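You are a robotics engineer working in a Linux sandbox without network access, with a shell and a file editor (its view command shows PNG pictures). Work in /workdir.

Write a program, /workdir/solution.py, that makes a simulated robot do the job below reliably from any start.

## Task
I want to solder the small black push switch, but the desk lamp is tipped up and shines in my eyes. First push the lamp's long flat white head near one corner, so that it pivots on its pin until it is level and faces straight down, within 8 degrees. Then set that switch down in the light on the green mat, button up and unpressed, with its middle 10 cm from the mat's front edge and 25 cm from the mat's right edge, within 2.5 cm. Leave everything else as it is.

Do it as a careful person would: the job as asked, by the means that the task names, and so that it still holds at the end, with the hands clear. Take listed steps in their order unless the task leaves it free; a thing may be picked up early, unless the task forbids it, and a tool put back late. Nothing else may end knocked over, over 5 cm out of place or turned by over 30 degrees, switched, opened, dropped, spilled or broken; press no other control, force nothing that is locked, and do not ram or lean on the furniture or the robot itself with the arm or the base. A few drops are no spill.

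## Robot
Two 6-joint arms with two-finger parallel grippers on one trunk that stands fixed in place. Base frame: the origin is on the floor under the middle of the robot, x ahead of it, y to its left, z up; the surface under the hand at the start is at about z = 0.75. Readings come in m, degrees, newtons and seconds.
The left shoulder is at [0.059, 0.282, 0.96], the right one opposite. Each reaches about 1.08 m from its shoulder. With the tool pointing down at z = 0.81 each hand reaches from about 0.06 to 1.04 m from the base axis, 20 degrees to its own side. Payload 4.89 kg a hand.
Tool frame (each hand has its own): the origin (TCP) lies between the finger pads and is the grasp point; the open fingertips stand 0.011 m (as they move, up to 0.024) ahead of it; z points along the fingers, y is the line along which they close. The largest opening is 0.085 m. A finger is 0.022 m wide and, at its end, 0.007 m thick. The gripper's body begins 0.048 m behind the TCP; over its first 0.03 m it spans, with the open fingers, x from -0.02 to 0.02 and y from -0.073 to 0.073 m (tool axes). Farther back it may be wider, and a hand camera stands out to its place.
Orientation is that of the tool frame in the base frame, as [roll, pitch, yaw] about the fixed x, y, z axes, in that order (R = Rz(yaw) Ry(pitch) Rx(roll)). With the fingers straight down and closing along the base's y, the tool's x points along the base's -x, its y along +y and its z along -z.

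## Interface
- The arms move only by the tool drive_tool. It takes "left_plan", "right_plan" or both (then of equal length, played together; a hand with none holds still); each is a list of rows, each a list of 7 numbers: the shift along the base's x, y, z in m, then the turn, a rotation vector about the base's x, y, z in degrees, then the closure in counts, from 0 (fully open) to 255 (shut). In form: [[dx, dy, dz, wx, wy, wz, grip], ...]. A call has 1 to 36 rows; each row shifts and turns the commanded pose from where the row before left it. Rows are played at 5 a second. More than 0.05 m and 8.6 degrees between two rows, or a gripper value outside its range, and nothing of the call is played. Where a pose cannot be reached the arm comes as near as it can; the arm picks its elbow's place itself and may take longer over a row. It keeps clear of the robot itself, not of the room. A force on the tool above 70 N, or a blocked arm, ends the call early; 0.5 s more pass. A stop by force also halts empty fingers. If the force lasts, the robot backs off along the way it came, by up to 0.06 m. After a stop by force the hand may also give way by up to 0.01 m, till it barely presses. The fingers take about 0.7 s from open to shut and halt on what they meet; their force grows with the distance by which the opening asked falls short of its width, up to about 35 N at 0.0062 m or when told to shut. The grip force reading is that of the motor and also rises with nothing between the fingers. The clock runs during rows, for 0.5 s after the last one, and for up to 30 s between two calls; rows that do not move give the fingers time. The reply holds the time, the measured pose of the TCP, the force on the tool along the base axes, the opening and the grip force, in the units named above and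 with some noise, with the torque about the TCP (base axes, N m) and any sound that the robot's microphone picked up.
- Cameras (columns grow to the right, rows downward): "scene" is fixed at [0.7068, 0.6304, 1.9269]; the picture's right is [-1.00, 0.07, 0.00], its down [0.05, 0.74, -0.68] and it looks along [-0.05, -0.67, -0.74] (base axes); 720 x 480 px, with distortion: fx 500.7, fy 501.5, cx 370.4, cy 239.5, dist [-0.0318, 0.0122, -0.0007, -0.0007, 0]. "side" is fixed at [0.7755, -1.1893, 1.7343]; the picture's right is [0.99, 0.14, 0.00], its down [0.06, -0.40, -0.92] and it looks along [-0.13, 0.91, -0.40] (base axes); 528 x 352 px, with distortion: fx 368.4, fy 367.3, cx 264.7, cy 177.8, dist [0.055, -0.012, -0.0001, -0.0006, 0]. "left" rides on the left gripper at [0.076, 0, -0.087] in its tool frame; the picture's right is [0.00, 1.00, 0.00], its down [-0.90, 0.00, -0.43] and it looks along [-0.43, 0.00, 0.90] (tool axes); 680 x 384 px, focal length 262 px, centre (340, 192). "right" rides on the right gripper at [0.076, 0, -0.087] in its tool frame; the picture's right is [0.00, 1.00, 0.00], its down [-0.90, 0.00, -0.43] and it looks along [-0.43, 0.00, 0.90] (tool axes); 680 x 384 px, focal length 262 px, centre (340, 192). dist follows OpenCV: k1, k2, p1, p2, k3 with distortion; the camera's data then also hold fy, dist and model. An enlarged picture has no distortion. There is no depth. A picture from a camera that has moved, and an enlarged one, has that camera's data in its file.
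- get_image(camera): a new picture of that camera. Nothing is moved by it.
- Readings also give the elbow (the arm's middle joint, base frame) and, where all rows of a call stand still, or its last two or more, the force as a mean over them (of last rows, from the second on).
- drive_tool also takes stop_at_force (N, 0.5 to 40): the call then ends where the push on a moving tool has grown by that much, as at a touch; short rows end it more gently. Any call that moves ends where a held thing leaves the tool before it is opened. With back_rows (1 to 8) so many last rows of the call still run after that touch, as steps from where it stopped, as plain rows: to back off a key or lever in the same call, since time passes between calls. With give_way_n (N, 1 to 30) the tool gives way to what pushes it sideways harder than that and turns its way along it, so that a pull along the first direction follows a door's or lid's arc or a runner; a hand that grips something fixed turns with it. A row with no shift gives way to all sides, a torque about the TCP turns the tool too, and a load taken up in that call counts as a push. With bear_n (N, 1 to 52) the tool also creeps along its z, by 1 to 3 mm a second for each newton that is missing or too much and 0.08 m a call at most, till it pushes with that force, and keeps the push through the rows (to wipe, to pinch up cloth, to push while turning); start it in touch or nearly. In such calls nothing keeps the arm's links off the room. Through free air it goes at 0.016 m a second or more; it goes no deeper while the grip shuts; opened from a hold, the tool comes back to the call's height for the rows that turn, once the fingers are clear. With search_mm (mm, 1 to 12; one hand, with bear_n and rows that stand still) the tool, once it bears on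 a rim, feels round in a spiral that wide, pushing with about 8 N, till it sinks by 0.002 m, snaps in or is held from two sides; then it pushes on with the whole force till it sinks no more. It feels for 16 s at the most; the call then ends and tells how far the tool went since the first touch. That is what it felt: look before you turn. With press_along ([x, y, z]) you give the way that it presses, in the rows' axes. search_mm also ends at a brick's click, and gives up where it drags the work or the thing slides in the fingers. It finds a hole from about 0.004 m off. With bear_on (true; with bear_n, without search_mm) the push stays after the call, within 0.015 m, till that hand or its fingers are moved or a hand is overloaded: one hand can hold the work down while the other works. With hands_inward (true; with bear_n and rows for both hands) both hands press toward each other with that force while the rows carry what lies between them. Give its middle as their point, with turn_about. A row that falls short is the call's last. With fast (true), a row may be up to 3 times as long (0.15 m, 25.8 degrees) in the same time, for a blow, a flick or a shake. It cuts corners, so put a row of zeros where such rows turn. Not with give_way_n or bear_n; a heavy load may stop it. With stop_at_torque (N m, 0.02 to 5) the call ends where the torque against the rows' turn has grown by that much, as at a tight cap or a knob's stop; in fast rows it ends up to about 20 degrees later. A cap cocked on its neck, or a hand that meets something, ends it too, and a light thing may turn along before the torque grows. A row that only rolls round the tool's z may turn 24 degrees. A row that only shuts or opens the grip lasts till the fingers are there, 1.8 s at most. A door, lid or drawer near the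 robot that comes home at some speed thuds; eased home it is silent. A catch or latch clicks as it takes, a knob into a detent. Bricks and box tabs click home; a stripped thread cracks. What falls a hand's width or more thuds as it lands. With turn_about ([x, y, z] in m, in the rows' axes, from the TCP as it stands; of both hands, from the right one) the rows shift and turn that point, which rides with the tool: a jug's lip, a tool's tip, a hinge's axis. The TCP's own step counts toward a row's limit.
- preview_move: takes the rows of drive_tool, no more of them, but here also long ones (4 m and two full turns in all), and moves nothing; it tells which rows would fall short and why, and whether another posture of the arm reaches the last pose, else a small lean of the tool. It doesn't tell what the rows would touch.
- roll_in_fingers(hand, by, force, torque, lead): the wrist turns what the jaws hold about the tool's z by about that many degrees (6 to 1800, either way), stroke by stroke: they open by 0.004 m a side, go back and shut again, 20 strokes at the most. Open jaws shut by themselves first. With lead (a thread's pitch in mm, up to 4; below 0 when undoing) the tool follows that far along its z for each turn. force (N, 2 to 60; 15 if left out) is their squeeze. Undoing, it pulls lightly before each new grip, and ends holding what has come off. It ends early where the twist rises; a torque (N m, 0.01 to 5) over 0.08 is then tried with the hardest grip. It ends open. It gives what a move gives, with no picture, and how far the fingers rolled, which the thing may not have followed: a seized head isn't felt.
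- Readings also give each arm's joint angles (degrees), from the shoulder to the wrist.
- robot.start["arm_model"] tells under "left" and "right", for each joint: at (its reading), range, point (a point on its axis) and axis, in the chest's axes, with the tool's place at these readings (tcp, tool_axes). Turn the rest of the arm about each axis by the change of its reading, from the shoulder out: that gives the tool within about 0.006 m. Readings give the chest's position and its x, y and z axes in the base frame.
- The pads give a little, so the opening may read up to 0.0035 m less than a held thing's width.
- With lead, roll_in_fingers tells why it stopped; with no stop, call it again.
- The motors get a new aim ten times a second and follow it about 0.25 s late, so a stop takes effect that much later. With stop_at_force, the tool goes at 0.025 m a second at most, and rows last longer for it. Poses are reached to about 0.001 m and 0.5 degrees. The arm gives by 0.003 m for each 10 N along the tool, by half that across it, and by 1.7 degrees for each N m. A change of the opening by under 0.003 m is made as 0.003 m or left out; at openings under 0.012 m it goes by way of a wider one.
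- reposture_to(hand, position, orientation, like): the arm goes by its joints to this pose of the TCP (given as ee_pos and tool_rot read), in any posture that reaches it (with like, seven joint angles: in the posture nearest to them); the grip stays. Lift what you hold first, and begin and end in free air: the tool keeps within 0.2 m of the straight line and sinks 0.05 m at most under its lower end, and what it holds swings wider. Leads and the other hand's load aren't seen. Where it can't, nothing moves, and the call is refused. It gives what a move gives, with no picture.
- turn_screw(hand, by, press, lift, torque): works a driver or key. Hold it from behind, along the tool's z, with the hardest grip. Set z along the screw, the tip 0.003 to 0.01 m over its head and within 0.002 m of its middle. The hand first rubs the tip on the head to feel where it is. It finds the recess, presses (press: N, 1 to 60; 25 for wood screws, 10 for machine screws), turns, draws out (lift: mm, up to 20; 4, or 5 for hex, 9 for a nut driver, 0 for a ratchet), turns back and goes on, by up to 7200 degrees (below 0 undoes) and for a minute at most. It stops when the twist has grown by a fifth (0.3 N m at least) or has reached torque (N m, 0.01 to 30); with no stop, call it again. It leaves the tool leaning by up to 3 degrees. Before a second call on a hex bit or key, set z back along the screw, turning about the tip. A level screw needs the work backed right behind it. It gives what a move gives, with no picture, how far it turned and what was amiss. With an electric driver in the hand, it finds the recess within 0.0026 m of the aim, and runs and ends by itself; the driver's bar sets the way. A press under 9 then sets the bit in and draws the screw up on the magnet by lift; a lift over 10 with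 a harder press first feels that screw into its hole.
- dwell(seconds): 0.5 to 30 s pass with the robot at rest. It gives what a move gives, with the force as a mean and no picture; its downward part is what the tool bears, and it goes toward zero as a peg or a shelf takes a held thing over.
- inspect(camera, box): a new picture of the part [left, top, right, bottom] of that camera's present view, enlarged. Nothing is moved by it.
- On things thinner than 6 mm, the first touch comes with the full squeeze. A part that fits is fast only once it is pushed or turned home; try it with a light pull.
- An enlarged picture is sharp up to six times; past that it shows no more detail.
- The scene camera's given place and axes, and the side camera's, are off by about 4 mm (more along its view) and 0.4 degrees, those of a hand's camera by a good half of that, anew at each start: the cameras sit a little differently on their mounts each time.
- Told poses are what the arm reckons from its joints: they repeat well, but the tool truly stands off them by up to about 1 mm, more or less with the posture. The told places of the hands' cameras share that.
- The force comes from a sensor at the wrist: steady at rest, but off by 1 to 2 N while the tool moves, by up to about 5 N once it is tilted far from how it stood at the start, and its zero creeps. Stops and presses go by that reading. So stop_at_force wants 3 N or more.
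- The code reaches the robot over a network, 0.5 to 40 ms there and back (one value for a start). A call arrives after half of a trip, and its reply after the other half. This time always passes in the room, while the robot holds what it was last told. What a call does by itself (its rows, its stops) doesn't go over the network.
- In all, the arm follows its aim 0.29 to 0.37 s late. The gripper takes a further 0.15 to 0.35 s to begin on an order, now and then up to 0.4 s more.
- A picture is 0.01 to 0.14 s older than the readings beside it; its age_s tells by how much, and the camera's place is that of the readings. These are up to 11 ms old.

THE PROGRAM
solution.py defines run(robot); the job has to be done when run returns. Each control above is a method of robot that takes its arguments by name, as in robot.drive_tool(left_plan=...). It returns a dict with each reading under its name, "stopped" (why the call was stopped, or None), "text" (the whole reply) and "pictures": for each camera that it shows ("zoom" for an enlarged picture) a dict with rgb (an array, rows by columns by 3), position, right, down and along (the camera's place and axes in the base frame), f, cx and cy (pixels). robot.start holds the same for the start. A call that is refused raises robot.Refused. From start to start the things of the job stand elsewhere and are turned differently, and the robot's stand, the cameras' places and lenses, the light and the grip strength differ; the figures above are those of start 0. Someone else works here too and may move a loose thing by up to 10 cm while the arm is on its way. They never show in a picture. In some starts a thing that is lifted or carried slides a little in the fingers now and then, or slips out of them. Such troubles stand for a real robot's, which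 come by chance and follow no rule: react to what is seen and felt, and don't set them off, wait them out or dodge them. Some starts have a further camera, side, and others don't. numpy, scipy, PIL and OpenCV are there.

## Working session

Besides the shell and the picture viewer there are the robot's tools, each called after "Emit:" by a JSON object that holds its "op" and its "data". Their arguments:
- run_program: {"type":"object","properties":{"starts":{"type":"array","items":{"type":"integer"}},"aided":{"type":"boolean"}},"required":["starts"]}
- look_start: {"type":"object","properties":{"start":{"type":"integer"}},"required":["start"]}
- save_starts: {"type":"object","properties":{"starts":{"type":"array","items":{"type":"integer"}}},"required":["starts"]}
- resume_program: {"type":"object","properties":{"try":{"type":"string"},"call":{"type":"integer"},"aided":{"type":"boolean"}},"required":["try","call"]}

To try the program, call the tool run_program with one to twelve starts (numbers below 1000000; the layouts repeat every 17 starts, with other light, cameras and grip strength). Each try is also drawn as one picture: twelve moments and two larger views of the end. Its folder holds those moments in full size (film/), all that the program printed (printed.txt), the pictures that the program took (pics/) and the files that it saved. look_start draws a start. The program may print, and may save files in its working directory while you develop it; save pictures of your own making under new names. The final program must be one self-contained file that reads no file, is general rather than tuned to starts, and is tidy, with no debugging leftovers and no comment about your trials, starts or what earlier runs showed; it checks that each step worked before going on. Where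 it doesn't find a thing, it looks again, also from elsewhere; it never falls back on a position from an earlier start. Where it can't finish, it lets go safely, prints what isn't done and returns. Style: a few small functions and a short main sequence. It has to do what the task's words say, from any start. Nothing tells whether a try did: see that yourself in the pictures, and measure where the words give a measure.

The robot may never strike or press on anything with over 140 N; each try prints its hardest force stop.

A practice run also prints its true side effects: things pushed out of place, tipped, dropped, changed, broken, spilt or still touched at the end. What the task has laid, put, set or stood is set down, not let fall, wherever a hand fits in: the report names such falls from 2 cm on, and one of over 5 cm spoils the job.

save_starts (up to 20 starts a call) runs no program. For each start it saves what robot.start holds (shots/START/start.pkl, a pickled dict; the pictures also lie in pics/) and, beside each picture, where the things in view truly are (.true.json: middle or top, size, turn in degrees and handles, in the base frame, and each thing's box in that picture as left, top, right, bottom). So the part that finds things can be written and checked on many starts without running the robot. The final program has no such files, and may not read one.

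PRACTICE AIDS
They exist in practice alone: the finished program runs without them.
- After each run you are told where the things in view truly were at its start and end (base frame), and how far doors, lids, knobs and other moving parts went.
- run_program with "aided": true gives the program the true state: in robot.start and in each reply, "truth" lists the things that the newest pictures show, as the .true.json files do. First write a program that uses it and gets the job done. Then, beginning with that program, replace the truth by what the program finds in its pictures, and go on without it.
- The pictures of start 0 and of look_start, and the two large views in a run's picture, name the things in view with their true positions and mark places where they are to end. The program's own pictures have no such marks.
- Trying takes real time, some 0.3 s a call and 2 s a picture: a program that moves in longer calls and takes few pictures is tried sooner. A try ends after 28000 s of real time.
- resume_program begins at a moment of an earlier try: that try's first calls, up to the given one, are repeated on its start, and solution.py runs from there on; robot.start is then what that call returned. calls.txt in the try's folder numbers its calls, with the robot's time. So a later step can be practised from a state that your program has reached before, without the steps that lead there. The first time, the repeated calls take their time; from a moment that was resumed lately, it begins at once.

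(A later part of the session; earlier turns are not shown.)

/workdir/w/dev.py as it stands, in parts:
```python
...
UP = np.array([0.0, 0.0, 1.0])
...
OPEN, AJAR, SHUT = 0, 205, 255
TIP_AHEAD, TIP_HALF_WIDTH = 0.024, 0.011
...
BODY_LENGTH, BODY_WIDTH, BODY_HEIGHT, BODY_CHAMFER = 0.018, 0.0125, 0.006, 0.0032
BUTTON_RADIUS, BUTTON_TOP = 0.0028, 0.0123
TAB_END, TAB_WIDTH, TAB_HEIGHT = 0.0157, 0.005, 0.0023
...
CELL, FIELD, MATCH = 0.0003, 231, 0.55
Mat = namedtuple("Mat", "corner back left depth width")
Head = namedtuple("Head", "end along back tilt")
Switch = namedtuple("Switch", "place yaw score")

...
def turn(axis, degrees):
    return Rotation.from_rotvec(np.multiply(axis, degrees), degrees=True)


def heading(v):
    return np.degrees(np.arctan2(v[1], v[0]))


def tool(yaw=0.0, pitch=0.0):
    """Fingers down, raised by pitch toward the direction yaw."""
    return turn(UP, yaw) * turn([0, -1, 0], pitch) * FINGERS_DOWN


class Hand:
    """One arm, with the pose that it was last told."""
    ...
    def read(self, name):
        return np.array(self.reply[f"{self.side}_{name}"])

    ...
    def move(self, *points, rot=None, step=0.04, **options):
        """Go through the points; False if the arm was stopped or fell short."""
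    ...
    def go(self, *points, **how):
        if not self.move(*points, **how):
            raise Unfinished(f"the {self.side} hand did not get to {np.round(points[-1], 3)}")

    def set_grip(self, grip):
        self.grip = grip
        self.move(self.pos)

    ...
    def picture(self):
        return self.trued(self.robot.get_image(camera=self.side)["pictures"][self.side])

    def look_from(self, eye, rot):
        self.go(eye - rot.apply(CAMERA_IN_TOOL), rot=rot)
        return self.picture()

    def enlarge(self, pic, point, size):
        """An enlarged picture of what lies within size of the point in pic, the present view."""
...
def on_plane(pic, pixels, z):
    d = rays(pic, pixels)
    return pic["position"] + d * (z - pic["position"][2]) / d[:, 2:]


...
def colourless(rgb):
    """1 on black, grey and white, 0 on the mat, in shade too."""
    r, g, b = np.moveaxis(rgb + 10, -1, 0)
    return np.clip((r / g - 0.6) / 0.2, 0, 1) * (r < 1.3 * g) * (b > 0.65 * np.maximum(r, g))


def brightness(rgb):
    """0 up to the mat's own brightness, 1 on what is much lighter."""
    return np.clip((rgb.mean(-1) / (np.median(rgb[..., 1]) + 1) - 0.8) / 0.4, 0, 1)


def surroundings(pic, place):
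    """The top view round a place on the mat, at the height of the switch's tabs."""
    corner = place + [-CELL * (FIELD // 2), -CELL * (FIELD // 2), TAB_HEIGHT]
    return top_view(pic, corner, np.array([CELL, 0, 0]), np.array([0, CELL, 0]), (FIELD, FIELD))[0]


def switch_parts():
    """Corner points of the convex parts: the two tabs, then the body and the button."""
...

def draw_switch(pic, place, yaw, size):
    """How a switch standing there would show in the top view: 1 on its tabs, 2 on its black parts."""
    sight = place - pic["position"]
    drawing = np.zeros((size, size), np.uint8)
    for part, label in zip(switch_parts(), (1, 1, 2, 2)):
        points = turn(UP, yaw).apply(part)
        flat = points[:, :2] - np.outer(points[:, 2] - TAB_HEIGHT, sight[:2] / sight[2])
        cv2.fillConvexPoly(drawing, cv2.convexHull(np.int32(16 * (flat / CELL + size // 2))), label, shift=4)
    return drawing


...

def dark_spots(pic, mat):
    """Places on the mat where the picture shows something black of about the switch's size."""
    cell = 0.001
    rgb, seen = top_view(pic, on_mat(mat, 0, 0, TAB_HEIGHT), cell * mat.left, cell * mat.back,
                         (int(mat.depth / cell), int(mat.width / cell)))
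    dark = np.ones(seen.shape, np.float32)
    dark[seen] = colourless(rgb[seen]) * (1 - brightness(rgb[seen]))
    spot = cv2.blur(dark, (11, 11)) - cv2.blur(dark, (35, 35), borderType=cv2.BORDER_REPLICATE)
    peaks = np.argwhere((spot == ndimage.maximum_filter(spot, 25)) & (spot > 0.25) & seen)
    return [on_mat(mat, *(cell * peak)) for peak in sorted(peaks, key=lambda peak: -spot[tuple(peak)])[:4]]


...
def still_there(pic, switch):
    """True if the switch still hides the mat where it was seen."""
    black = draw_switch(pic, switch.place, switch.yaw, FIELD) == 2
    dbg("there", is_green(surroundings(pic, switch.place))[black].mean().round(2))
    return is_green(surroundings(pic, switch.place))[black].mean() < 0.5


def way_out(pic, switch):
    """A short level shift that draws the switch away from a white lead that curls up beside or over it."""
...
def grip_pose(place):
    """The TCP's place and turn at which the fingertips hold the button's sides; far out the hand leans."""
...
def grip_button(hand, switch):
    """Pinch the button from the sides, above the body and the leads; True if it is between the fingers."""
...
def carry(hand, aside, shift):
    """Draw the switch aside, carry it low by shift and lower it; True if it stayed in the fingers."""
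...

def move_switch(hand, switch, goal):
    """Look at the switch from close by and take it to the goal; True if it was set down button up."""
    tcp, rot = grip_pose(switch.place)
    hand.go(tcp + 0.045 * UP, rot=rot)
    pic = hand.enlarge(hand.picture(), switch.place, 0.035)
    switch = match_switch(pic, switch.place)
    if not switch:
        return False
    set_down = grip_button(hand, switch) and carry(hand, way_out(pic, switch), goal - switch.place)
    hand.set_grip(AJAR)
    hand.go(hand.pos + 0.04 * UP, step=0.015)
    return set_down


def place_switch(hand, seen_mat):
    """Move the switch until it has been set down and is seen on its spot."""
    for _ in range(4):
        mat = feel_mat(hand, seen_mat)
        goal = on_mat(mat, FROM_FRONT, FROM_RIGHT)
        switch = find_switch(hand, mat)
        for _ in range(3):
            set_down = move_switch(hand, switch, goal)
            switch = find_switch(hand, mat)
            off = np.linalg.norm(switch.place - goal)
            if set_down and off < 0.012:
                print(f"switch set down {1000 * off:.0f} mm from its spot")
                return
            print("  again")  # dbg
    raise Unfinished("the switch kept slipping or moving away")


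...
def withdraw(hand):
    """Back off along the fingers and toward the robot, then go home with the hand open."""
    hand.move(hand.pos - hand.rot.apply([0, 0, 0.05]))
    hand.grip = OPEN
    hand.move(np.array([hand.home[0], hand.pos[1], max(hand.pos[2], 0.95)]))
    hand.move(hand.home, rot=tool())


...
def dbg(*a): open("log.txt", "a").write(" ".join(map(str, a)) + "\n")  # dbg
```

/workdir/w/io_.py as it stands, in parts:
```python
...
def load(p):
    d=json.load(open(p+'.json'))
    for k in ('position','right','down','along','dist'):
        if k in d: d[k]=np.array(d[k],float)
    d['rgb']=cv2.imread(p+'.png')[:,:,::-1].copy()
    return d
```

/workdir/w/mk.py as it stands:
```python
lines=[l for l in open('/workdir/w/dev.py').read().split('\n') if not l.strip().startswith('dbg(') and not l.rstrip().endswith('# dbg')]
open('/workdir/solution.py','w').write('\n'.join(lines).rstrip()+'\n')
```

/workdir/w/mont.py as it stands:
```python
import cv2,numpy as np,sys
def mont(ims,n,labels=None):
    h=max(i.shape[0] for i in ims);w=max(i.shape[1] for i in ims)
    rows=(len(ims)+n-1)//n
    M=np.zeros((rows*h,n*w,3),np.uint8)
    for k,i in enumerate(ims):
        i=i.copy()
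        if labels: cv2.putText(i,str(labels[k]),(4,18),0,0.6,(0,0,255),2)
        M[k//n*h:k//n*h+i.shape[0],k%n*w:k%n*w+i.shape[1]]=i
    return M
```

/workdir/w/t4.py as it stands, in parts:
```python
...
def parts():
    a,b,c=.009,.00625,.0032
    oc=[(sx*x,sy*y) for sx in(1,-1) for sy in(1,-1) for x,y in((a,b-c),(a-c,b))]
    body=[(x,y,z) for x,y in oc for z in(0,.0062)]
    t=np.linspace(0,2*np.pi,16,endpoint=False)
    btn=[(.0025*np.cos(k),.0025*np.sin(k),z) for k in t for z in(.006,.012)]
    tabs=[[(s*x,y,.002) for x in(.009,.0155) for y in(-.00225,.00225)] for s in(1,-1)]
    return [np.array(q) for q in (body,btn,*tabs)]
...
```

View /workdir/runs/025_start313/film.png

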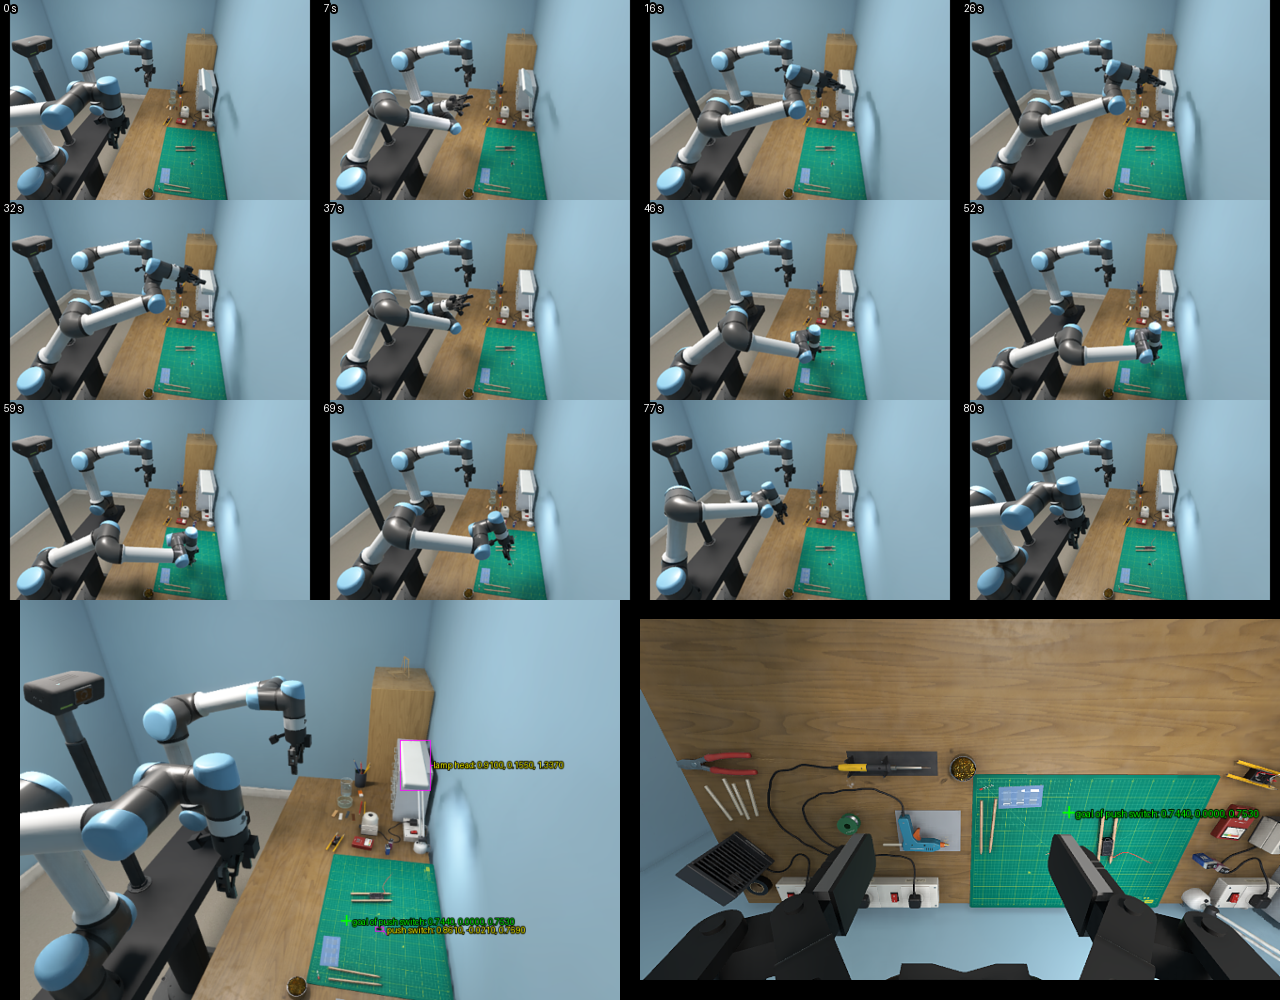

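```bash
cd /workdir && cut -c1-260 runs/025_start313/calls.txt | sed -n 22,80p; ls runs/025_start313 runs/025_start313/pics; cat w/zooms.py
```

```text
22 37.2 s get_image
23 40.9 s drive_tool
24 40.9 s get_image
25 40.9 s inspect
26 42.1 s drive_tool
27 46.1 s drive_tool
28 47.1 s drive_tool
29 48.5 s drive_tool
30 48.6 s get_image
31 48.6 s inspect
32 50.5 s drive_tool
33 50.5 s get_image
34 50.5 s inspect
35 52.4 s drive_tool
36 53.6 s drive_tool
37 53.6 s get_image
38 53.6 s inspect
39 55.0 s drive_tool
40 56.2 s drive_tool
41 58.6 s drive_tool
42 59.5 s drive_tool
43 60.9 s drive_tool
44 62.1 s drive_tool
45 64.1 s drive_tool
46 64.1 s get_image
47 64.2 s inspect
48 64.4 s inspect
49 64.7 s inspect
50 64.9 s inspect
51 66.3 s drive_tool
52 66.3 s get_image
53 66.4 s inspect
54 66.7 s inspect
55 66.9 s inspect
56 67.1 s inspect
57 69.0 s drive_tool
58 69.0 s get_image
59 69.0 s inspect
60 69.3 s inspect
61 69.5 s inspect
62 69.8 s inspect
63 71.8 s drive_tool
64 71.8 s get_image
65 71.9 s inspect
66 72.1 s inspect
67 72.4 s inspect
68 72.6 s inspect
69 73.8 s drive_tool
70 76.9 s drive_tool
71 80.0 s drive_tool
runs/025_start313:
calls.txt
film
film.png
pics
printed.txt
solution.py

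runs/025_start313/pics:
000_left.json
000_left.png
000_right.json
000_right.png
000_scene.json
000_scene.png
000_side.json
000_side.png
002_right.json
002_right.png
005_right.json
005_right.png
014_right.json
014_right.png
016_right.json
016_right.png
025_right.json
025_right.png
028_right.json
028_right.png
030_right.json
030_right.png
031_zoom.json
031_zoom.png
037_right.json
037_right.png
038_zoom.json
038_zoom.png
040_right.json
040_right.png
041_zoom.json
041_zoom.png
045_right.json
045_right.png
046_zoom.json
046_zoom.png
056_right.json
056_right.png
057_zoom.json
057_zoom.png
058_zoom.json
058_zoom.png
059_zoom.json
059_zoom.png
060_zoom.json
060_zoom.png
062_right.json
062_right.png
063_zoom.json
063_zoom.png
064_zoom.json
064_zoom.png
065_zoom.json
065_zoom.png
066_zoom.json
066_zoom.png
068_right.json
068_right.png
069_zoom.json
069_zoom.png
070_zoom.json
070_zoom.png
072_zoom.json
072_zoom.png
073_zoom.json
073_zoom.png
075_right.json
075_right.png
076_zoom.json
076_zoom.png
077_zoom.json
077_zoom.png
078_zoom.json
078_zoom.png
079_zoom.json
079_zoom.png
import cv2,glob,sys
sys.path.insert(0,'w')
from mont import mont
ims=[];lab=[]
n=int(sys.argv[1]); w=int(sys.argv[2])
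for r in sys.argv[3:]:
    for f in sorted(glob.glob(f'runs/{r}/pics/*zoom.png')):
        i=cv2.imread(f)
        i=i[:,100:580]
        ims.append(cv2.resize(i,(w,w*384//480),interpolation=cv2.INTER_AREA));lab.append(f[-12:-9])
cv2.imwrite('w/m.png',mont(ims,n,lab))
```

```bash
cd /workdir && python3 - <<'E'
import cv2,sys
sys.path.insert(0,'w')
from mont import mont
ims=[];lab=[]
for k in ['038','041','046','057','063','069']:
    i=cv2.imread(f'runs/025_start313/pics/{k}_zoom.png'); print(i.shape)
    ims.append(i[:,100:580]);lab.append(k)
cv2.imwrite('w/m.png',mont(ims,3,lab))
E
```

```text
(384, 680, 3)
(384, 680, 3)
(384, 680, 3)
(384, 680, 3)
(384, 680, 3)
(384, 680, 3)
```

View /workdir/w/m.png

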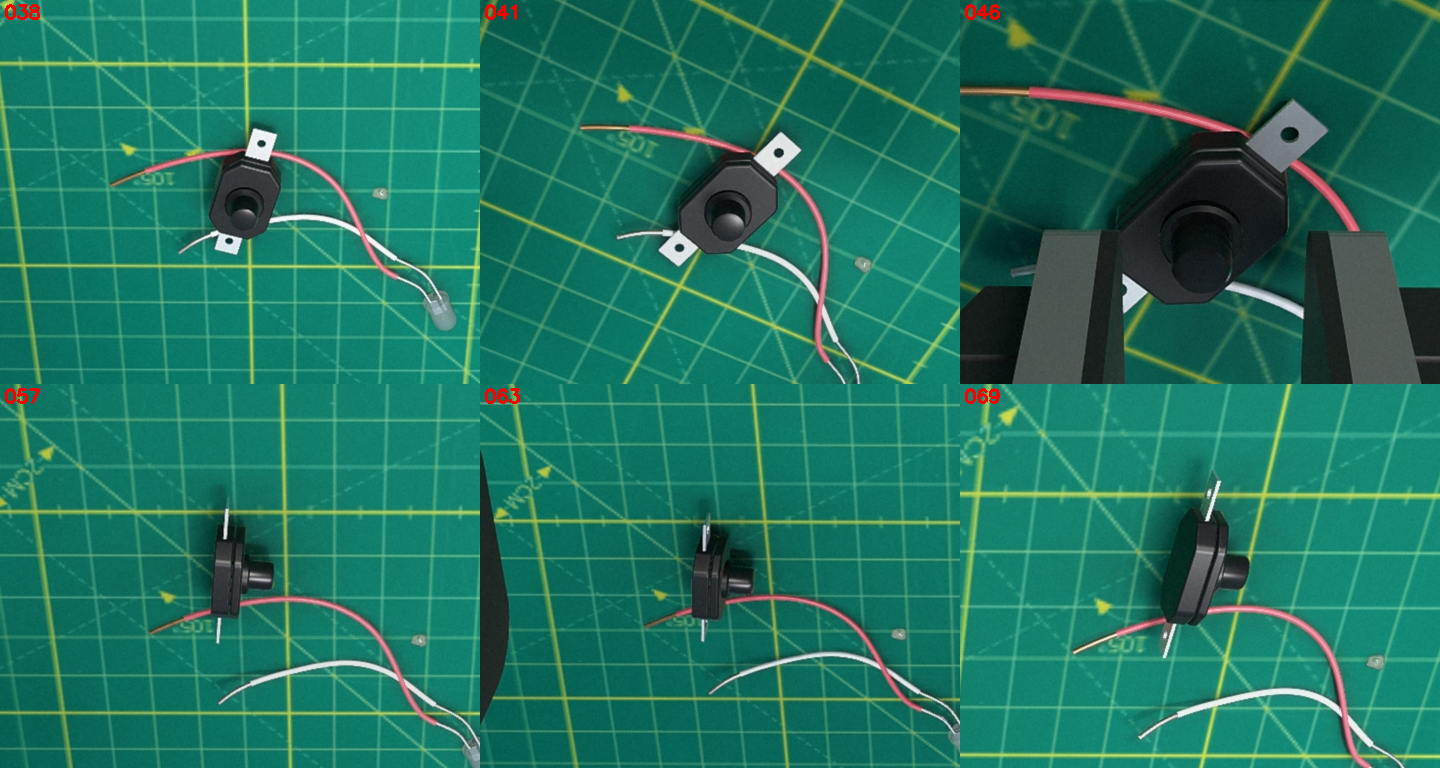

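```bash
cd /workdir && cat w/io_.py; cat runs/025_start313/pics/057_zoom.json | head -40; ls runs | wc -l; ls runs | tail -30; nproc
```

```text
import json,cv2,numpy as np
def load(p):
    d=json.load(open(p+'.json'))
    for k in ('position','right','down','along','dist'):
        if k in d: d[k]=np.array(d[k],float)
    d['rgb']=cv2.imread(p+'.png')[:,:,::-1].copy()
    return d
{"position": [0.6897, 0.0013, 1.0322], "right": [0.0029, 1.0, 0.0017], "down": [0.7599, -0.0033, 0.65], "along": [0.65, -0.0006, -0.7599], "f": 1571.5, "cx": 436.0, "cy": 438.0, "age_s": 0.024}86
022_start205
022_start206
022_start207
022_start210
022_start211
022_start212
022_start213
022_start214
022_start227
022_start228
022_start231
023_start1
023_start7
023_start8
024_start1
024_start3
024_start7
024_start8
025_start306
025_start307
025_start308
025_start309
025_start310
025_start311
025_start312
025_start313
025_start314
025_start315
025_start316
025_start317
2
```

```bash
cd /workdir && cp w/dev.py w/dev_v025.py && python3 - <<'E'
s=open('w/dev.py').read()
s=s.replace('Switch = namedtuple("Switch", "place yaw score")','Switch = namedtuple("Switch", "place yaw tipped")')
old=s[s.index('def draw_switch'):s.index('def dark_spots')]
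new='''def draw_switch(pic, switch, size):
    """How the switch would show in the top view round it: 1 on its tabs, 2 on its black parts."""
    sight = switch.place - pic["position"]
    drawing = np.zeros((size, size), np.uint8)
    for part, label in zip(switch_parts(), (1, 1, 2, 2)):
        if switch.tipped:  # on its long side, the button toward yaw
            part = part[:, [2, 0, 1]] + [-BODY_HEIGHT / 2, 0, BODY_WIDTH / 2]
        points = turn(UP, switch.yaw).apply(part)
        flat = points[:, :2] - np.outer(points[:, 2] - TAB_HEIGHT, sight[:2] / sight[2])
        cv2.fillConvexPoly(drawing, cv2.convexHull(np.int32(16 * (flat / CELL + size // 2))), label, shift=4)
    return drawing


def match_switch(pic, near):
    """The switch within 15 mm of near, where its drawing agrees best with the picture, or None."""
    rgb, size, found = surroundings(pic, near), 131, []
    plain = cv2.medianBlur(np.float32(colourless(rgb)), 5)
    shown = np.float32(np.dstack([plain, plain * brightness(rgb)]))
    upright = [Switch(near, yaw, False) for yaw in range(-90, 90, 3)]
    for switch in upright + [Switch(near, yaw, True) for yaw in range(-180, 180, 6)]:
        drawing = draw_switch(pic, switch, size)
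        grown = cv2.dilate(drawing, cv2.getStructuringElement(cv2.MORPH_ELLIPSE, (17, 17)))
        tabs, black, rim = (part / part.sum() for part in (drawing == 1, drawing == 2, (grown > 0) & (drawing == 0)))
        on_tabs = 0.1 if switch.tipped else 0.4
        weights = np.dstack([(1 - on_tabs) * black + on_tabs / 2 * tabs - 0.7 * rim, on_tabs / 2 * tabs - 0.5 * black])
        _, score, _, at = cv2.minMaxLoc(cv2.matchTemplate(shown, np.float32(weights), cv2.TM_CCORR))
        found.append((score, switch._replace(place=near + CELL * np.append(np.add(at, size // 2 - FIELD // 2), 0))))
    score, best = max(found, key=lambda match: match[0])
    dbg("switch", best.place.round(4), best.yaw, best.tipped, [round(max(s for s, w in found if w.tipped == t), 2) for t in (0, 1)])
    return best if score > MATCH else None


'''
s=s.replace(old,new)
s=s.replace("draw_switch(pic, switch.place, switch.yaw, FIELD)","draw_switch(pic, switch, FIELD)")
open('w/dev.py','w').write(s)
E
cat > w/ev_tip.py <<'E'
import sys,glob,numpy as np
sys.path.insert(0,'w')
import dev
from io_ import load
last=[]
dev.dbg=lambda *a: last.append(a)
for r in sys.argv[1:]:
    for f in sorted(glob.glob(f'runs/{r}/pics/*zoom.png')):
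        p=load(f[:-4])
        h,w=p['rgb'].shape[:2]
        if p['f']>1500 and p['position'][2]<0.90: continue
        if p['position'][2]<0.88: continue
        near=dev.on_plane(p,[w/2,h/2],0.753+dev.TAB_HEIGHT)[0]; near[2]=0.753
        dev.match_switch(p,near)
        print(r,f[-12:-9],round(p['position'][2],2),*last[-1][1:])
E
time python3 w/ev_tip.py 025_start313 025_start316 025_start312 025_start315
```

```text
025_start313 031 0.93 [0.7708 0.0022 0.753 ] 0 True [0.36, 0.61]
025_start313 038 1.03 [ 0.8763 -0.0099  0.753 ] -18 False [0.81, 0.57]
025_start313 041 0.91 [ 0.8762 -0.0107  0.753 ] -18 False [0.83, 0.65]
025_start313 057 1.03 [ 0.8574 -0.0207  0.753 ] 84 True [0.33, 0.7]
025_start313 058 1.03 [0.867  0.1317 0.753 ] -150 True [0.35, 0.43]
025_start313 059 1.03 [ 1.0084 -0.1564  0.753 ] 126 True [0.33, 0.58]
025_start313 060 1.03 [1.0113 0.1853 0.753 ] -30 True [0.37, 0.52]
025_start313 063 1.03 [ 0.8585 -0.0219  0.753 ] 84 True [0.37, 0.69]
025_start313 064 1.03 [1.0022 0.2581 0.753 ] -126 True [0.24, 0.33]
025_start313 065 1.03 [0.8292 0.1914 0.753 ] 0 True [0.44, 0.58]
025_start313 066 1.03 [ 0.8297 -0.0756  0.753 ] 138 True [0.36, 0.53]
025_start313 069 1.03 [ 0.8581 -0.0203  0.753 ] 84 True [0.33, 0.55]
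025_start313 070 1.03 [0.8655 0.1389 0.753 ] 54 True [0.34, 0.49]
025_start313 072 1.03 [0.8656 0.1295 0.753 ] 48 True [0.34, 0.42]
025_start313 073 1.03 [0.8285 0.1328 0.753 ] 138 True [0.36, 0.45]
025_start313 076 1.03 [ 0.8568 -0.0203  0.753 ] 84 True [0.39, 0.64]
025_start313 077 1.03 [ 0.8495 -0.1978  0.753 ] 3 False [0.31, 0.22]
025_start313 078 1.03 [ 0.8495 -0.1981  0.753 ] 3 False [0.31, 0.22]
025_start313 079 1.03 [0.8676 0.1168 0.753 ] 168 True [0.35, 0.38]
025_start316 052 0.93 [ 0.6776 -0.0561  0.753 ] 0 True [0.36, 0.61]
025_start316 059 1.03 [ 0.7989 -0.0699  0.753 ] -9 False [0.82, 0.58]
025_start316 062 0.92 [ 0.7994 -0.0696  0.753 ] -9 False [0.84, 0.62]
025_start316 067 0.88 [ 0.7993 -0.0699  0.753 ] -9 False [0.64, 0.54]
025_start316 079 1.03 [ 0.6437 -0.0518  0.753 ] -12 False [0.87, 0.57]
025_start312 041 0.93 [0.67   0.0039 0.753 ] 0 True [0.37, 0.61]
025_start312 049 1.03 [ 0.7723 -0.002   0.753 ] 81 False [0.73, 0.71]
025_start312 052 0.92 [ 0.7725 -0.0031  0.753 ] 81 False [0.85, 0.66]
025_start312 069 1.03 [0.6342 0.0026 0.753 ] 78 False [0.86, 0.61]
025_start315 074 0.93 [ 0.7264 -0.1031  0.753 ] 0 True [0.36, 0.62]
025_start315 081 1.03 [ 0.8349 -0.1211  0.753 ] -33 False [0.75, 0.6]
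025_start315 084 0.92 [ 0.8344 -0.1216  0.753 ] -33 False [0.8, 0.62]
025_start315 089 0.88 [ 0.8346 -0.1212  0.753 ] -33 False [0.55, 0.49]
025_start315 100 1.03 [ 0.7948 -0.1172  0.753 ] -36 False [0.8, 0.64]
025_start315 103 0.92 [ 0.7946 -0.1177  0.753 ] -36 False [0.8, 0.68]
025_start315 119 1.03 [ 0.693  -0.1019  0.753 ] -39 False [0.86, 0.57]
real	0m17.680s
user	0m17.304s
sys	0m0.220s
```

```bash
cd /workdir && cat > w/ov_tip.py <<'E'
import sys,glob,numpy as np,cv2
sys.path.insert(0,'w')
import dev
from io_ import load
from mont import mont
dev.dbg=lambda *a: None
dev.MATCH=0
ims=[];lab=[]
for f in sys.argv[1:]:
    r,k=f.split(':')
    p=load(f'runs/{r}/pics/{k}_zoom')
    h,w=p['rgb'].shape[:2]
    near=dev.on_plane(p,[w/2,h/2],0.753+dev.TAB_HEIGHT)[0]; near[2]=0.753
    s=dev.match_switch(p,near)
    rgb=dev.surroundings(p,s.place); d=dev.draw_switch(p,s,dev.FIELD)
    plain=cv2.medianBlur(np.float32(dev.colourless(rgb)),5)
    a=np.uint8(rgb[...,::-1]); b=np.uint8(np.dstack([plain*255*(1-dev.brightness(rgb)),plain*255,plain*255]))
    for im in (a,b):
        im=cv2.resize(im[40:-40,40:-40],None,fx=2,fy=2,interpolation=cv2.INTER_NEAREST)
        dd=cv2.resize(d[40:-40,40:-40],None,fx=2,fy=2,interpolation=cv2.INTER_NEAREST)
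        cs=cv2.findContours(np.uint8(dd>0),cv2.RETR_EXTERNAL,cv2.CHAIN_APPROX_NONE)[0]
        cv2.drawContours(im,cs,-1,(0,0,255),1)
        ims.append(im);lab.append(k)
cv2.imwrite('w/m.png',mont(ims,4,lab))
E
R=025_start313; python3 w/ov_tip.py $R:057 $R:063 $R:069 $R:076 $R:059 $R:065 $R:066 025_start312:049
```

```text
(no output)
```

View /workdir/w/m.png

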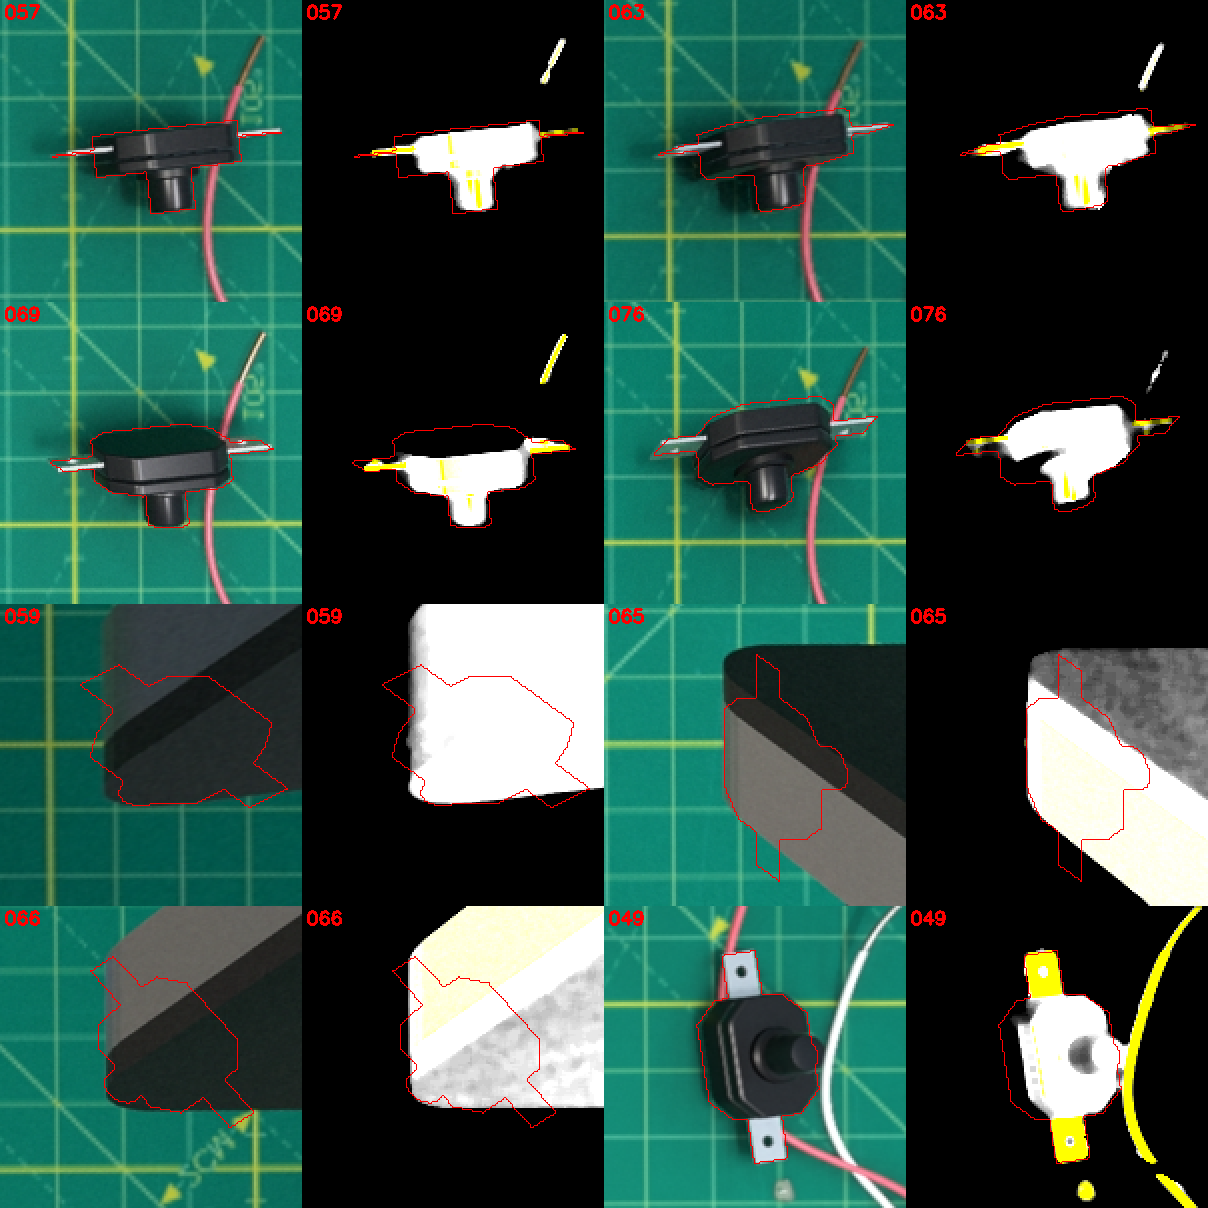

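```bash
cd /workdir && cat > w/ev_tip2.py <<'E'
import sys,glob,numpy as np,cv2
sys.path.insert(0,'w')
import dev
from dev import *
from io_ import load
def scores(pic,near,on_tabs,rimw,med,darkmix):
    rgb,size=surroundings(pic,near),131
    c=colourless(rgb)
    if darkmix: c=np.maximum(c,np.clip((darkmix-rgb[...,1]/np.median(rgb[...,1]))/0.1,0,1))
    plain=cv2.medianBlur(np.float32(c),med)
    shown=np.float32(np.dstack([plain,plain*brightness(rgb)]))
    out=[]
    for sws in ([Switch(near,y,False) for y in range(-90,90,6)],[Switch(near,y,True) for y in range(-180,180,6)]):
        b=[]
        for sw in sws:
            d=draw_switch(pic,sw,size)
            grown=cv2.dilate(d,cv2.getStructuringElement(cv2.MORPH_ELLIPSE,(17,17)))
            tabs,black,rim=(p/p.sum() for p in (d==1,d==2,(grown>0)&(d==0)))
            w=np.dstack([(1-on_tabs)*black+on_tabs/2*tabs-rimw*rim,on_tabs/2*tabs-0.5*black])
            b.append((cv2.matchTemplate(shown,np.float32(w),cv2.TM_CCORR).max(),sw.yaw))
        out.append(max(b))
    return '%.2f %.2f(%4d)'%(out[0][0],out[1][0],out[1][1])
R='025_start313'
for tag,fs in (('tipped',[f'{R}:{k}' for k in ('057','063','069','076')]),('other',[f'{R}:{k}' for k in ('031','059','060','065','066','070')]),('up',[f'{R}:038',f'{R}:041','025_start312:049','025_start315:081','025_start315:103'])):
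  for f in fs:
    r,k=f.split(':'); p=load(f'runs/{r}/pics/{k}_zoom'); h,w=p['rgb'].shape[:2]
    near=on_plane(p,[w/2,h/2],0.753+TAB_HEIGHT)[0]; near[2]=0.753
    print(tag,k,' | '.join(scores(p,near,*a) for a in ((0.4,0.7,5,0),(0.4,0.7,3,0),(0.4,0.7,3,0.35),(0.4,0.7,5,0.35),(0.3,1.0,3,0.35))))
E
time python3 w/ev_tip2.py
```

```text
tipped 057 0.33 0.64(  84) | 0.33 0.72(  84) | 0.37 0.77(  84) | 0.38 0.69(  84) | 0.41 0.76(  84)
tipped 063 0.37 0.67(  84) | 0.37 0.70(  84) | 0.48 0.71(  84) | 0.48 0.68(  84) | 0.51 0.69(  84)
tipped 069 0.33 0.54(  84) | 0.33 0.55(  84) | 0.40 0.64(  84) | 0.40 0.63(  84) | 0.43 0.65(  84)
tipped 076 0.39 0.51(  84) | 0.41 0.55(  84) | 0.46 0.62(  84) | 0.44 0.58(  84) | 0.51 0.66(  84)
other 031 0.36 0.35( 144) | 0.36 0.35( 144) | 0.36 0.35( 144) | 0.36 0.35( 144) | 0.29 0.31(   0)
other 059 0.33 0.39( 120) | 0.33 0.39( 120) | 0.33 0.39( 120) | 0.33 0.39( 120) | 0.26 0.32( 126)
other 060 0.37 0.37( -30) | 0.37 0.37( -30) | 0.37 0.40(-120) | 0.37 0.41(-120) | 0.25 0.33(-126)
other 065 0.44 0.39( 156) | 0.44 0.39( 156) | 0.37 0.41(-138) | 0.37 0.41(-138) | 0.31 0.34(-138)
other 066 0.36 0.37( 138) | 0.36 0.37( 138) | 0.36 0.37( 138) | 0.36 0.37( 138) | 0.29 0.30( 138)
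other 070 0.34 0.35(-174) | 0.34 0.35(-174) | 0.33 0.33(-174) | 0.33 0.33(-174) | 0.20 0.20(  54)
up 038 0.81 0.54(  66) | 0.80 0.54(  66) | 0.84 0.57(  66) | 0.84 0.56(  66) | 0.82 0.45(  60)
up 041 0.83 0.65(  66) | 0.82 0.66(  66) | 0.84 0.65(  66) | 0.85 0.65(  66) | 0.83 0.55(  66)
up 049 0.69 0.74(  -6) | 0.68 0.73(  -6) | 0.78 0.79(  -6) | 0.78 0.80(  -6) | 0.75 0.74(  -6)
up 081 0.70 0.58(  54) | 0.69 0.57(  54) | 0.76 0.61(  54) | 0.76 0.62(  54) | 0.75 0.53(  54)
up 103 0.80 0.70(  48) | 0.80 0.70(  48) | 0.86 0.70(  48) | 0.86 0.70(  48) | 0.86 0.62(  48)
real	0m24.062s
user	0m24.145s
sys	0m0.112s
```

```bash
cd /workdir && python3 - <<'E'
s=open('w/dev.py').read()
old=s[s.index('def match_switch'):s.index('def dark_spots')]
new='''def best_match(pic, near, tipped):
    """The switch within 15 mm of near, where its drawing agrees best with the picture, or None."""
    rgb, size, found = surroundings(pic, near), 131, []
    plain = cv2.medianBlur(np.float32(colourless(rgb)), 3 if tipped else 5)
    shown = np.float32(np.dstack([plain, plain * brightness(rgb)]))
    for yaw in range(0, 360 if tipped else 180, 4):
        drawing = draw_switch(pic, Switch(near, yaw, tipped), size)
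        grown = cv2.dilate(drawing, cv2.getStructuringElement(cv2.MORPH_ELLIPSE, (17, 17)))
        tabs, black, rim = (part / part.sum() for part in (drawing == 1, drawing == 2, (grown > 0) & (drawing == 0)))
        weights = np.float32(np.dstack([0.6 * black + 0.2 * tabs - 0.7 * rim, 0.2 * tabs - 0.5 * black]))
        _, score, _, at = cv2.minMaxLoc(cv2.matchTemplate(shown, weights, cv2.TM_CCORR))
        found.append((score, yaw, at))
    score, yaw, at = max(found)
    dbg("switch", tipped, (near + CELL * np.append(np.add(at, size // 2 - FIELD // 2), 0)).round(4), yaw, round(score, 2))
    return Switch(near + CELL * np.append(np.add(at, size // 2 - FIELD // 2), 0), yaw, tipped) if score > MATCH else None


def match_switch(pic, near):
    return best_match(pic, near, tipped=False) or best_match(pic, near, tipped=True)


'''
s=s.replace(old,new)
old=s[s.index('def move_switch'):s.index('def place_switch')]
new='''def stand_up(hand, switch):
    """Tip a switch that lies on its side back onto its base, by brushing up along the button's end."""
    out = turn(UP, switch.yaw).apply([1, 0, 0])
    rot = hand.rot * turn(UP, (heading(hand.rot.apply([0, 1, 0])) - switch.yaw) % 180 - 90)
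    beside = switch.place + (BUTTON_TOP - BODY_HEIGHT / 2 + TIP_HALF_WIDTH + 0.002) * out + (TIP_AHEAD + 0.003) * UP
    hand.grip = SHUT
    hand.go(beside + 0.03 * UP, rot=rot)
    hand.move(beside, beside + 0.016 * UP - 0.012 * out, step=0.002, stop_at_force=4)
    dbg("stand", hand.pos.round(3), hand.reply["stopped"])


def move_switch(hand, switch, goal):
    """Look at the switch from close by and take it to the goal; True if it was set down button up."""
    tcp, rot = grip_pose(switch.place)
    hand.go(tcp + 0.045 * UP, rot=rot)
    pic = hand.enlarge(hand.picture(), switch.place, 0.035)
    switch = match_switch(pic, switch.place)
    if not switch:
        return False
    if switch.tipped:
        stand_up(hand, switch)
    set_down = not switch.tipped and grip_button(hand, switch) and carry(hand, way_out(pic, switch), goal - switch.place)
    hand.set_grip(AJAR)
    hand.go(hand.pos + 0.04 * UP, step=0.015)
    return set_down


'''
s=s.replace(old,new)
s=s.replace("if set_down and off < 0.012:","if set_down and not switch.tipped and off < 0.012:")
open('w/dev.py','w').write(s)
E
cat > w/tip_tail.py <<'E'

def dbg(*a): print(*a)


def run(robot):
    hand = Hand(robot, "right")
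    mat = Mat(np.array([0.644, -0.25, 0.753]), np.array([1., 0, 0]), np.array([0, 1., 0]), 0.45, 0.6)
    place = np.array([0.859, -0.021, 0.753])
    for yaw in (-90, -60, -30, 0, 30, 60, 90, 120):
        hand.go(place + (0.045 + 0.032) * UP, rot=tool(yaw))
        hand.enlarge(hand.picture(), place, 0.035)
    for yaw in (120, 90, 60, 30, 0, -30, -60, -90):
        pic = hand.look_from(place - 0.2 * turn(UP, yaw).apply([1, 0, 0]) + 0.28 * UP, tool(yaw, 0)) if abs(yaw) < 100 else None
        if pic: hand.enlarge(pic, place, 0.035)
    place_switch(hand, mat)
    withdraw(hand)
E
cat w/dev.py w/tip_tail.py > solution.py
```

```text
(no output)
```

Emit:
{"op": "resume_program", "data": {"try": "025_start313", "call": 45}}

```text
start 313: the program crashed; ended at 88 s after 43 calls; force stops 0; side effects: switch tipped; picture: runs/026_start313/film.png
truly, at the start (base frame, m): lamp head middle [0.911, 0.155, 1.337], turned to -38.0 degrees (shut -40.0, open 40.0); push switch middle [0.88, -0.011, 0.757], turned 163.0 degrees; craft mat top [0.791, 0.05, 0.753], turned -90.0 degrees
truly, at the end (base frame, m): lamp head middle [0.91, 0.155, 1.337], turned to -1.0 degrees (shut -40.0, open 40.0); push switch middle [0.861, -0.021, 0.759], turned 174.0 degrees; craft mat top [0.791, 0.05, 0.753], turned -90.0 degrees; wire middle [0.836, 0.12, 0.772]; glued pencil middle [0.831, 0.098, 0.762], turned 9.0 degrees; glued pencil middle [0.827, 0.133, 0.762], turned 9.0 degrees; taped battery middle [0.844, 0.118, 0.762], turned -81.0 degrees; battery clip middle [0.871, 0.122, 0.762], turned -81.0 degrees; craft mat middle [0.866, 0.05, 0.751], turned -90.0 degrees; glue crumb middle [0.881, 0.018, 0.754], turned -70.0 degrees; push switch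 button middle [0.862, -0.015, 0.759], slid to -0.0 (shut 0.0, open 0.002); wired led middle [0.906, 0.028, 0.756], turned 24.0 degrees; wire middle [0.88, -0.005, 0.754]; wire middle [0.891, -0.001, 0.755]; wire middle [0.884, 0.204, 0.756]; release card middle [0.701, -0.13, 0.753], turned -87.0 degrees
truly, parts that move: lamp head turns from -40 (shut) to 40 (open) degrees: -38 at the start, -38 to -1 on the way, -1 at the end; glue gun trigger slides from 0 (shut) to 10 (open) mm: -0 at the start, -0 to -0 on the way, -0 at the end; push switch button slides from 0 (shut) to 2 (open) mm: -0 at the start, -0 to -0 on the way, -0 at the end
Traceback (most recent call last):
  File "solution.py", line 580, in run
    pic = hand.look_from(place - 0.2 * turn(UP, yaw).apply([1, 0, 0]) + 0.28 * UP, tool(yaw, 0)) if abs(yaw) < 100 else None
          ~~~~~~~~~~~~~~^^^^^^^^^^^^^^^^^^^^^^^^^^^^^^^^^^^^^^^^^^^^^^^^^^^^^^^^^^^^^^^^^^^^^^^^
  File "solution.py", line 113, in look_from
    self.go(eye - rot.apply(CAMERA_IN_TOOL), rot=rot)
    ~~~~~~~^^^^^^^^^^^^^^^^^^^^^^^^^^^^^^^^^^^^^^^^^^
  File "solution.py", line 100, in go
    raise Unfinished(f"the {self.side} hand did not get to {np.round(points[-1], 3)}")
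<run_path>.Unfinished: the right hand did not get to [0.859 0.103 0.946]
```

```bash
cd /workdir && cat > w/ev_tip3.py <<'E'
import sys,glob,numpy as np
sys.path.insert(0,'w')
import dev
from io_ import load
last=[]
dev.dbg=lambda *a: last.append(a)
for r in sys.argv[1:]:
    for f in sorted(glob.glob(f'runs/{r}/pics/*zoom.png')):
        p=load(f[:-4])
        h,w=p['rgb'].shape[:2]
        if p['position'][2]<0.89: continue
        near=dev.on_plane(p,[w/2,h/2],0.753+dev.TAB_HEIGHT)[0]; near[2]=0.753
        dev.best_match(p,near,False); dev.best_match(p,near,True)
        print(r,f[-12:-9],p['position'].round(2),last[-2][-1],*last[-1][2:])
E
python3 w/ev_tip3.py 026_start313
cat > w/tip_tail.py <<'E'

def dbg(*a): print(*a)


def run(robot):
    hand = Hand(robot, "right")
    mat = Mat(np.array([0.644, -0.25, 0.753]), np.array([1., 0, 0]), np.array([0, 1., 0]), 0.45, 0.6)
    place_switch(hand, mat)
    withdraw(hand)
E
cat w/dev.py w/tip_tail.py > solution.py
```

```text
026_start313 059 [0.86 0.06 0.92] 0.39 [ 0.8612 -0.02    0.753 ] 84 0.56
026_start313 062 [0.82 0.04 0.92] 0.41 [ 0.86   -0.0199  0.753 ] 84 0.61
026_start313 066 [0.79 0.02 0.92] 0.37 [ 0.859  -0.0201  0.753 ] 84 0.7
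026_start313 069 [ 0.78 -0.02  0.92] 0.33 [ 0.8579 -0.0206  0.753 ] 84 0.78
026_start313 072 [ 0.79 -0.06  0.92] 0.34 [ 0.8583 -0.0218  0.753 ] 84 0.6
026_start313 075 [ 0.82 -0.09  0.91] 0.33 [ 0.8584 -0.0232  0.753 ] 84 0.49
026_start313 079 [ 0.86 -0.1   0.91] 0.29 [ 0.8594 -0.0239  0.753 ] 84 0.43
026_start313 082 [ 0.9  -0.09  0.91] 0.35 [ 0.8604 -0.0241  0.753 ] 84 0.55
026_start313 085 [ 0.86 -0.22  1.03] 0.31 [ 0.8598 -0.0233  0.753 ] 84 0.35
026_start313 088 [ 0.76 -0.19  1.03] 0.32 [ 0.859  -0.0226  0.753 ] 84 0.39
026_start313 092 [ 0.69 -0.12  1.03] 0.32 [ 0.858  -0.0215  0.753 ] 84 0.47
026_start313 095 [ 0.66 -0.02  1.03] 0.32 [ 0.8585 -0.0214  0.753 ] 84 0.7
026_start313 098 [0.69 0.08 1.03] 0.37 [ 0.8591 -0.0205  0.753 ] 84 0.64
026_start313 101 [0.76 0.15 1.03] 0.4 [ 0.8596 -0.0203  0.753 ] 84 0.51
```

Emit:
{"op": "resume_program", "data": {"try": "025_start313", "call": 45}}

```text
start 313: the program crashed; ended at 226 s after 134 calls; force stops 0; side effects: switch tipped; picture: runs/027_start313/film.png
truly, at the start (base frame, m): lamp head middle [0.911, 0.155, 1.337], turned to -38.0 degrees (shut -40.0, open 40.0); push switch middle [0.88, -0.011, 0.757], turned 163.0 degrees; craft mat top [0.791, 0.05, 0.753], turned -90.0 degrees
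truly, at the end (base frame, m): lamp head middle [0.91, 0.155, 1.337], turned to -1.0 degrees (shut -40.0, open 40.0); push switch middle [0.858, -0.032, 0.759], turned 166.0 degrees; craft mat top [0.791, 0.05, 0.753], turned -90.0 degrees; push switch button middle [0.86, -0.026, 0.759], slid to -0.0 (shut 0.0, open 0.002); glued pencil middle [0.831, 0.098, 0.762], turned 9.0 degrees; wire middle [0.88, -0.005, 0.754]; glue crumb middle [0.881, 0.018, 0.754], turned -70.0 degrees; wire middle [0.836, 0.12, 0.772]; craft mat middle [0.866, 0.05, 0.751], turned -90.0 degrees; wire middle [0.891, -0.001, 0.755]; taped battery middle [0.844, 0.118, 0.762], turned -81.0 degrees; wired led middle [0.906, 0.028, 0.756], turned 24.0 degrees; glued pencil middle [0.827, 0.133, 0.762], turned 9.0 degrees; battery clip middle [0.871, 0.122, 0.762], turned -81.0 degrees; release card middle [0.701, -0.13, 0.753], turned -87.0 degrees; pencil middle [0.79, -0.195, 0.756], turned -2.0 degrees
truly, parts that move: lamp head turns from -40 (shut) to 40 (open) degrees: -38 at the start, -38 to -1 on the way, -1 at the end; push switch button slides from 0 (shut) to 2 (open) mm: -0 at the start, -0 to -0 on the way, -0 at the end
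itch True [ 0.8581 -0.0305  0.7528] 76 0.56
stand [ 0.861 -0.021  0.796] None
switch False [ 0.8617 -0.0303  0.7528] 176 0.33
switch True [ 0.8587 -0.033   0.7528] 76 0.72
  again
bare True
camera [0.0002 0.0005 0.0001]
touch 0.7529 stopped in row 17 (right hand): the force on the tool changed by as much as was asked; the commanded pose now lies on the row's line, as far along as the tool got
switch False [ 0.8617 -0.0307  0.7529] 172 0.34
switch True [ 0.8581 -0.0331  0.7529] 76 0.72
switch False [ 0.8617 -0.0301  0.7529] 164 0.34
switch True [ 0.8584 -0.0319  0.7529] 76 0.54
switch False [ 0.8621 -0.031   0.7529] 172 0.33
switch True [ 0.8582 -0.0331  0.7529] 76 0.71
  again
switch False [ 0.8621 -0.0304  0.7529] 164 0.34
switch True [ 0.8591 -0.0322  0.7529] 76 0.54
switch False [ 0.8618 -0.031   0.7529] 172 0.34
switch True [ 0.8585 -0.0334  0.7529] 76 0.71
  again
switch False [ 0.8615 -0.0304  0.7529] 164 0.33
switch True [ 0.8585 -0.0322  0.7529] 76 0.54
switch False [ 0.8614 -0.0309  0.7529] 172 0.33
switch True [ 0.8578 -0.0333  0.7529] 76 0.7
  again
bare True
camera [-0.      0.0004 -0.    ]
touch 0.7529 stopped in row 16 (right hand): the force on the tool changed by as much as was asked; the commanded pose now lies on the row's line, as far along as the tool got
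switch False [ 0.8621 -0.0313  0.7529] 172 0.34
switch True [ 0.8591 -0.0337  0.7529] 76 0.72
switch False [ 0.8612 -0.0307  0.7529] 164 0.34
switch True [ 0.8579 -0.0322  0.7529] 76 0.54
switch False [ 0.8615 -0.0313  0.7529] 176 0.33
switch True [ 0.8585 -0.0337  0.7529] 76 0.72
  again
switch False [ 0.8615 -0.0304  0.7529] 164 0.33
switch True [ 0.8585 -0.0322  0.7529] 76 0.55
switch False [ 0.862  -0.0313  0.7529] 172 0.33
switch True [ 0.8587 -0.0337  0.7529] 76 0.71
  again
switch False [ 0.8617 -0.0304  0.7529] 164 0.33
switch True [ 0.8584 -0.0322  0.7529] 76 0.53
switch False [ 0.8618 -0.0313  0.7529] 172 0.33
switch True [ 0.8585 -0.0337  0.7529] 76 0.73
  again
Traceback (most recent call last):
  File "solution.py", line 575, in run
    place_switch(hand, mat)
    ~~~~~~~~~~~~^^^^^^^^^^^
  File "solution.py", line 541, in place_switch
    raise Unfinished("the switch kept slipping or moving away")
<run_path>.Unfinished: the switch kept slipping or moving away
```

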